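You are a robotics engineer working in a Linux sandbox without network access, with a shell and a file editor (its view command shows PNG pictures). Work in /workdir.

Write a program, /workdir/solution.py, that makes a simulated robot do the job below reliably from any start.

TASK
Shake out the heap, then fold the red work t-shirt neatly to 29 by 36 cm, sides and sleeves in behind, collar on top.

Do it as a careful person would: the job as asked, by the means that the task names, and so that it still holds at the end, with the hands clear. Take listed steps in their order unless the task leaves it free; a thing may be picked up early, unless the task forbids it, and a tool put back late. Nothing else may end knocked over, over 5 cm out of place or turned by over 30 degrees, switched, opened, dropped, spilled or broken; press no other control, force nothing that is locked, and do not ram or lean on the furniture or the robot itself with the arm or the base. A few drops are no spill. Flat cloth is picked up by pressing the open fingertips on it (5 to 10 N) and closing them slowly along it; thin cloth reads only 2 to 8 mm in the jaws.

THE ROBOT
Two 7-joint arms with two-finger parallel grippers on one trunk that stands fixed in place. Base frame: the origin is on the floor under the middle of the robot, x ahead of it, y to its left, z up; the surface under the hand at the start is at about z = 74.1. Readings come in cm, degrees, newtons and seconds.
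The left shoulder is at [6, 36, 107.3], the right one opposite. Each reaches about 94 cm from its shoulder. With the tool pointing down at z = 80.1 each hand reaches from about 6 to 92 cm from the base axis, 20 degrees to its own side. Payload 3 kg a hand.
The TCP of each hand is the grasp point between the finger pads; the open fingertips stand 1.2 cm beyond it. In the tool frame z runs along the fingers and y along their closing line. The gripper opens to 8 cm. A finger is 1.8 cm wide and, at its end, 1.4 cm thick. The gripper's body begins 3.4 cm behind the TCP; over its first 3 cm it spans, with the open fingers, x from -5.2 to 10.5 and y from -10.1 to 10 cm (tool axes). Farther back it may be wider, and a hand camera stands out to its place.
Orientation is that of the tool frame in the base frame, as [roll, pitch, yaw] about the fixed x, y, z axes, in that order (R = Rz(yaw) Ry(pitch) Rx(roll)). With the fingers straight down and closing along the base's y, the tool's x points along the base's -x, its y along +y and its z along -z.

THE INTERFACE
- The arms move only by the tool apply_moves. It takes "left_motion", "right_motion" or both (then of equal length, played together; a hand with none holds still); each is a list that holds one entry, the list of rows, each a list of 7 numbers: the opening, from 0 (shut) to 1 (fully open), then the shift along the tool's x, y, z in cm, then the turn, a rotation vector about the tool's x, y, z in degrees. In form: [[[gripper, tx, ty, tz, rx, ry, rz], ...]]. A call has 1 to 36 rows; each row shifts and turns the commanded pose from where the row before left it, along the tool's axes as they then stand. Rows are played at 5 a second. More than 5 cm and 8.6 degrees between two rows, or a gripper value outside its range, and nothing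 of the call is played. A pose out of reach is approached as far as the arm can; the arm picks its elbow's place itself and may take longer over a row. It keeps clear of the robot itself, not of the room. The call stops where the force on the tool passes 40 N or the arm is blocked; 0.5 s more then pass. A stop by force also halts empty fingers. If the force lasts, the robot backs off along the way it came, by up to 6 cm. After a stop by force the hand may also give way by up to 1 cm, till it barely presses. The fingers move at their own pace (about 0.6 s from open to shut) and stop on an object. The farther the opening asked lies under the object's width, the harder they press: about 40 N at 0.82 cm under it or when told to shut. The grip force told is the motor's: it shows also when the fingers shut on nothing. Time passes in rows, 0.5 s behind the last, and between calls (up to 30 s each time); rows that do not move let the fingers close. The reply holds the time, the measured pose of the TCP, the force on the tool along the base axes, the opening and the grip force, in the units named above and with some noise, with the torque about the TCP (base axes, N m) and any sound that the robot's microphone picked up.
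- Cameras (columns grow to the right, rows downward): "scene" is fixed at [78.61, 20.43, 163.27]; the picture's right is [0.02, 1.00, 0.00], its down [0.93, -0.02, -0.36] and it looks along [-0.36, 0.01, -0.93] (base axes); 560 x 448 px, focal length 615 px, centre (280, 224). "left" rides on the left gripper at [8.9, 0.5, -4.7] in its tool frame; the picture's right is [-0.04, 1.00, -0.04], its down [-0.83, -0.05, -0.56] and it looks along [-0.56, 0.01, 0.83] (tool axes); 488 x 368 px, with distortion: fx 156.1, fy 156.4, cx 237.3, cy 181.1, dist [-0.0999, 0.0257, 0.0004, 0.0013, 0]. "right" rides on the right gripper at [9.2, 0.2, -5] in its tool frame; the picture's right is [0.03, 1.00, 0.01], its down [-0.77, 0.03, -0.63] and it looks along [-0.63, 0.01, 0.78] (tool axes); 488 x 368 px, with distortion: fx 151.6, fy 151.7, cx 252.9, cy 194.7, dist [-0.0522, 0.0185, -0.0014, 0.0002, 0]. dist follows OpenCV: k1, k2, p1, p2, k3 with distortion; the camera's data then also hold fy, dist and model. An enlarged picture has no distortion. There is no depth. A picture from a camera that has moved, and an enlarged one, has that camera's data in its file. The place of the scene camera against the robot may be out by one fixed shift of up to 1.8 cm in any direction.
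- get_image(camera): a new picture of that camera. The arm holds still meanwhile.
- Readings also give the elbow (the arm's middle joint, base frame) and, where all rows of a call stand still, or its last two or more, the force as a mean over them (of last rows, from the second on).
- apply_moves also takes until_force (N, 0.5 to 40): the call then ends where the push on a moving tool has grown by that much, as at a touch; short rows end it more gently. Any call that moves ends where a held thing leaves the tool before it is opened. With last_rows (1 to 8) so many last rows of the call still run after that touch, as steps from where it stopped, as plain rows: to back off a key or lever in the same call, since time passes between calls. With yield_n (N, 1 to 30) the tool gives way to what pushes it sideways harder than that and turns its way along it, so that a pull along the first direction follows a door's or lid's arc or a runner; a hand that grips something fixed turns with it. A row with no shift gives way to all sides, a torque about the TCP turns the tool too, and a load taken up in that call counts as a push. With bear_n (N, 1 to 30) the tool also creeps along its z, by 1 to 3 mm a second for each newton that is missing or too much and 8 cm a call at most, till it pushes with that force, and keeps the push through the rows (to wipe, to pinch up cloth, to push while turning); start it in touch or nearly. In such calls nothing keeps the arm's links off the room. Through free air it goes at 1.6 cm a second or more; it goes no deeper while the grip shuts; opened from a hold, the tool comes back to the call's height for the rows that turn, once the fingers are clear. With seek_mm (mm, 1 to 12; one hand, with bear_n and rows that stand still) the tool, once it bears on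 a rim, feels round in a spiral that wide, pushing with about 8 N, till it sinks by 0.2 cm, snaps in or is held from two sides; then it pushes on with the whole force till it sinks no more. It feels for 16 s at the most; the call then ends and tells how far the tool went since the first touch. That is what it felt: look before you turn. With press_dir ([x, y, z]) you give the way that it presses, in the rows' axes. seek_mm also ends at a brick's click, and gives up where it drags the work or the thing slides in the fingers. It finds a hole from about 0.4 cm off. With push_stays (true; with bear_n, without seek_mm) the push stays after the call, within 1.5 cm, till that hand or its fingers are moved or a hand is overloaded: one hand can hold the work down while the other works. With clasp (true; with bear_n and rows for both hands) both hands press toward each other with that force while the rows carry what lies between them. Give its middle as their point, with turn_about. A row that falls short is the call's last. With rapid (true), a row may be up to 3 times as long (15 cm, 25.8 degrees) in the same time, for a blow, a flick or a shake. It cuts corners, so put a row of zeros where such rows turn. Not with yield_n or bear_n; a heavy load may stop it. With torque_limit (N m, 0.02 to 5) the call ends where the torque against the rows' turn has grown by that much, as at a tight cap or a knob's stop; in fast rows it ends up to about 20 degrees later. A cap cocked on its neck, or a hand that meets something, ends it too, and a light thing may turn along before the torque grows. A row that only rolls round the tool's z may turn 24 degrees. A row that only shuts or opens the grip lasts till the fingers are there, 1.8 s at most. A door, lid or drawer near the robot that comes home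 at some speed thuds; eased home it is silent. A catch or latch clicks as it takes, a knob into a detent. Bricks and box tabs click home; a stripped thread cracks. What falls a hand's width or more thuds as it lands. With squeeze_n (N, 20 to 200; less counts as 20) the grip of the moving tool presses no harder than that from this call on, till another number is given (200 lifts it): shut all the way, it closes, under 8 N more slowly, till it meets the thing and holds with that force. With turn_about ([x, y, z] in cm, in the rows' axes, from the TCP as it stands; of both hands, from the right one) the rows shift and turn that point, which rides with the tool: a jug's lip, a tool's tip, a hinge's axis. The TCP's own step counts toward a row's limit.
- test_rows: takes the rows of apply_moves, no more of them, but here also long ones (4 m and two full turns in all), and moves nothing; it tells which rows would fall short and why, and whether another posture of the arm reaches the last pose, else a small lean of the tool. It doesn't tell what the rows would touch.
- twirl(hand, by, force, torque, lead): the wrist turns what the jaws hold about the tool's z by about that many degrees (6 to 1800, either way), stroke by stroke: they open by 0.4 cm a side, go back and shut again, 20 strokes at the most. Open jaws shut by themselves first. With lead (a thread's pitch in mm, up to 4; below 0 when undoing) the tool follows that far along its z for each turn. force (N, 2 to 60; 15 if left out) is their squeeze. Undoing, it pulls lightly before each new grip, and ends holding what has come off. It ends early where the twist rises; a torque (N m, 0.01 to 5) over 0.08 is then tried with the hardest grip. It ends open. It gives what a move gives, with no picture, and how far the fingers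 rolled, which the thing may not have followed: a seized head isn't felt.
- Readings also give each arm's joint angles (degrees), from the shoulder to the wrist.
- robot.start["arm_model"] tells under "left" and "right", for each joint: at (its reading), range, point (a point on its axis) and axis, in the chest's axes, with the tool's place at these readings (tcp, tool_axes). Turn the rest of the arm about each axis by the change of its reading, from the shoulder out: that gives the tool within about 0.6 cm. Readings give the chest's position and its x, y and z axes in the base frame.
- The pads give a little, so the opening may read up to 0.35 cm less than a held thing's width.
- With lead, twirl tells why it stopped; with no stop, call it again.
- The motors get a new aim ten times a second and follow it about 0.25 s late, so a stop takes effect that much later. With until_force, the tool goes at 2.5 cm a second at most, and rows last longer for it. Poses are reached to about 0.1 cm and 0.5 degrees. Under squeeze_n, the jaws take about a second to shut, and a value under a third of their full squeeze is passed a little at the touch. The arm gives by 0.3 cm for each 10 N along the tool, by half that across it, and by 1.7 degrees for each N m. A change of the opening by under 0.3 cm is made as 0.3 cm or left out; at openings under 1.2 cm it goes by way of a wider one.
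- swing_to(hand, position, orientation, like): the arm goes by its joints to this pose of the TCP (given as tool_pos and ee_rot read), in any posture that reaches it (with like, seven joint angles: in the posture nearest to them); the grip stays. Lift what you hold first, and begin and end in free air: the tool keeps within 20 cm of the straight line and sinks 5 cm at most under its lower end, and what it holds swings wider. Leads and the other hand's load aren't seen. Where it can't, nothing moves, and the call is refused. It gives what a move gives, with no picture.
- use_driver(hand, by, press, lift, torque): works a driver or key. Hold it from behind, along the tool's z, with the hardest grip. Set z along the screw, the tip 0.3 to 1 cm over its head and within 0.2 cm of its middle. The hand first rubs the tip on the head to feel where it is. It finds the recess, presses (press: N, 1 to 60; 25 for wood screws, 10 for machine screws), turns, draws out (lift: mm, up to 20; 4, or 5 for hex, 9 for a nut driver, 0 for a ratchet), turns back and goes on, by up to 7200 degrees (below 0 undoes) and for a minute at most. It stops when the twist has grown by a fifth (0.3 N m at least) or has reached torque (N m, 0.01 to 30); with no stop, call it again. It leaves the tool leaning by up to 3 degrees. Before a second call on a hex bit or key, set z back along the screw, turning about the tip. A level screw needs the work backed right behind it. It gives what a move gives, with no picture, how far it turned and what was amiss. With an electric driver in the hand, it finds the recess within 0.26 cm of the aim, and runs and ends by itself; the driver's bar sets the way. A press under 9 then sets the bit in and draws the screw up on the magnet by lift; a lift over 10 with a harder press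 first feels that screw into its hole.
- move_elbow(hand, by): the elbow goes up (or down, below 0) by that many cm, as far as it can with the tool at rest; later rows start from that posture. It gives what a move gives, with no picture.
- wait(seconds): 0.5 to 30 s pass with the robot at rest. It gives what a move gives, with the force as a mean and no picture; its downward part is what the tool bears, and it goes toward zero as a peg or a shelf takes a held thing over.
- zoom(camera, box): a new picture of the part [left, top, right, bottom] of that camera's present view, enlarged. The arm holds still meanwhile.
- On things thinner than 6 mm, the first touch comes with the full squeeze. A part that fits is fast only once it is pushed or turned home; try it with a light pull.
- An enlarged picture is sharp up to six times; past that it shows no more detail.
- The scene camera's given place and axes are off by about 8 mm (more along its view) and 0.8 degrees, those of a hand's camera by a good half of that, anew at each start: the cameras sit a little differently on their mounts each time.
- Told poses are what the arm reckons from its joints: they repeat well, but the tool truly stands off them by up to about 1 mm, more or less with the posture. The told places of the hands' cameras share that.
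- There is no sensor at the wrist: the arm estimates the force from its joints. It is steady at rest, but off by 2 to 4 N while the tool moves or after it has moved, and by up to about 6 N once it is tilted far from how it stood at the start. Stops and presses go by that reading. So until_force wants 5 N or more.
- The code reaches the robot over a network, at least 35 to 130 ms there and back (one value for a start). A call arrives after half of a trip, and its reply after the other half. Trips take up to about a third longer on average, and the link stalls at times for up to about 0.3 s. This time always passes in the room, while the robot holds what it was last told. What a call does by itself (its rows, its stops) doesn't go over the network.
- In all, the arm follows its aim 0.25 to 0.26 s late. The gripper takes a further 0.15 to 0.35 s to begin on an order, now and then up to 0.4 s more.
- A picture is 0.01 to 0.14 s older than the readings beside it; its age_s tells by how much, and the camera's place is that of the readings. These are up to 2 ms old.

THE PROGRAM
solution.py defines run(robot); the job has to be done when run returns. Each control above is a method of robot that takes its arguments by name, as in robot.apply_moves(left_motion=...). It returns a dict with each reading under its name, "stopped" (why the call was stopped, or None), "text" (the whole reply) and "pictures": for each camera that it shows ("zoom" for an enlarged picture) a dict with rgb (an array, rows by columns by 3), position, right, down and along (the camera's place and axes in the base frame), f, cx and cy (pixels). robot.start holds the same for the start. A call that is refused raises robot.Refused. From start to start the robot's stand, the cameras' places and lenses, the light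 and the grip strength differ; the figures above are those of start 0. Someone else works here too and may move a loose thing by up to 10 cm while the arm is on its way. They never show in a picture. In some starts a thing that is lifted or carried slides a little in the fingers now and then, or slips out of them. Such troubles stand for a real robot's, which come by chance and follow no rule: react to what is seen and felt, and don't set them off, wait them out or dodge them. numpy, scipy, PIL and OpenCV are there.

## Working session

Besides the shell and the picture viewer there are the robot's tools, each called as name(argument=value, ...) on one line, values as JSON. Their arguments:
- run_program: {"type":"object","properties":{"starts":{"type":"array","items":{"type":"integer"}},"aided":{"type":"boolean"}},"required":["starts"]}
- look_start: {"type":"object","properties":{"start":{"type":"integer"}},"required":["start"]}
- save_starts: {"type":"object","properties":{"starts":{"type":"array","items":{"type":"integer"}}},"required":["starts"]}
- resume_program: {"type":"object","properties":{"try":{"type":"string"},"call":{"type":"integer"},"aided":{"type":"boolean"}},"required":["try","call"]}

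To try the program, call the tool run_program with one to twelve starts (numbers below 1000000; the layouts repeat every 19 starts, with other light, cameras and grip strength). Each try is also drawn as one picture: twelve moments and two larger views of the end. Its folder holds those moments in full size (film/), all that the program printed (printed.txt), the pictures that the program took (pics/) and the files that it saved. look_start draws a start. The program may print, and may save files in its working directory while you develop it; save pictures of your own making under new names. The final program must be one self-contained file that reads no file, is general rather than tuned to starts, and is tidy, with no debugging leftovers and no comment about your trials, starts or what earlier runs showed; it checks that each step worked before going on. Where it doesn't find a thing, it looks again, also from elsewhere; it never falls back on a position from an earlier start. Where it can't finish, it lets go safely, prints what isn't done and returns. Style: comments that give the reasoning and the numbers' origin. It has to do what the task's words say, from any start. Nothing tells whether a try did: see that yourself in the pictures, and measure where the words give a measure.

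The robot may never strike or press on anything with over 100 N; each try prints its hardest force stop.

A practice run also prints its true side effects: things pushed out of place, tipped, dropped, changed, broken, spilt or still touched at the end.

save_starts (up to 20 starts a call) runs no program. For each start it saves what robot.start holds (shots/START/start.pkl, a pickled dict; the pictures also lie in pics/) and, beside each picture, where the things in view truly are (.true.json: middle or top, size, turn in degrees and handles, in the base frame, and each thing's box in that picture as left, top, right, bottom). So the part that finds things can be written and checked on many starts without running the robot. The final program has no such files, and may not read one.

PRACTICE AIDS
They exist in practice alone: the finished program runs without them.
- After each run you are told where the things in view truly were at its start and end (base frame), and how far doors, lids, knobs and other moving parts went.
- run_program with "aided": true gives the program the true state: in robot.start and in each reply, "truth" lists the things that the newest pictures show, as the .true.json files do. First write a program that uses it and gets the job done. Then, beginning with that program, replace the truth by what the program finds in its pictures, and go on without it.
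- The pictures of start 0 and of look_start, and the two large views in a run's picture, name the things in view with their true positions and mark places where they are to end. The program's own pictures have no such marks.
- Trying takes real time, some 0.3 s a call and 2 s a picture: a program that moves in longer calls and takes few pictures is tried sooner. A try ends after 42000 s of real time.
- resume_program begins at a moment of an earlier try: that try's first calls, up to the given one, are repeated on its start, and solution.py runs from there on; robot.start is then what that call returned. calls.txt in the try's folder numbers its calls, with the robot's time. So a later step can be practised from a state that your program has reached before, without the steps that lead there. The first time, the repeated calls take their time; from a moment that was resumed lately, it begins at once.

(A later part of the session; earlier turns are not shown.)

View /workdir/view/a.png

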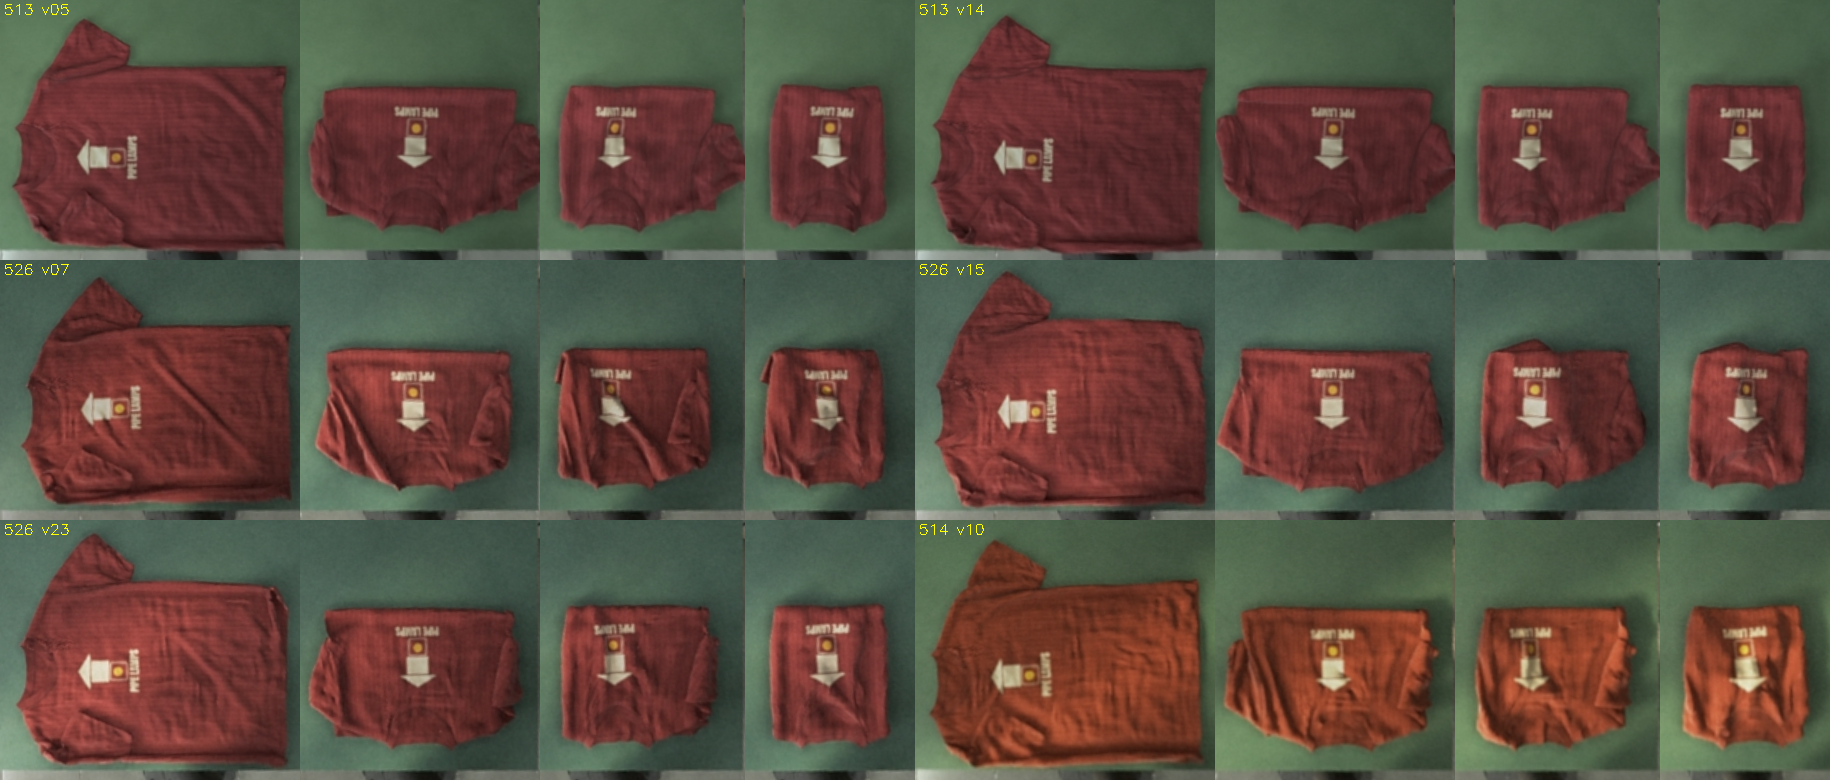

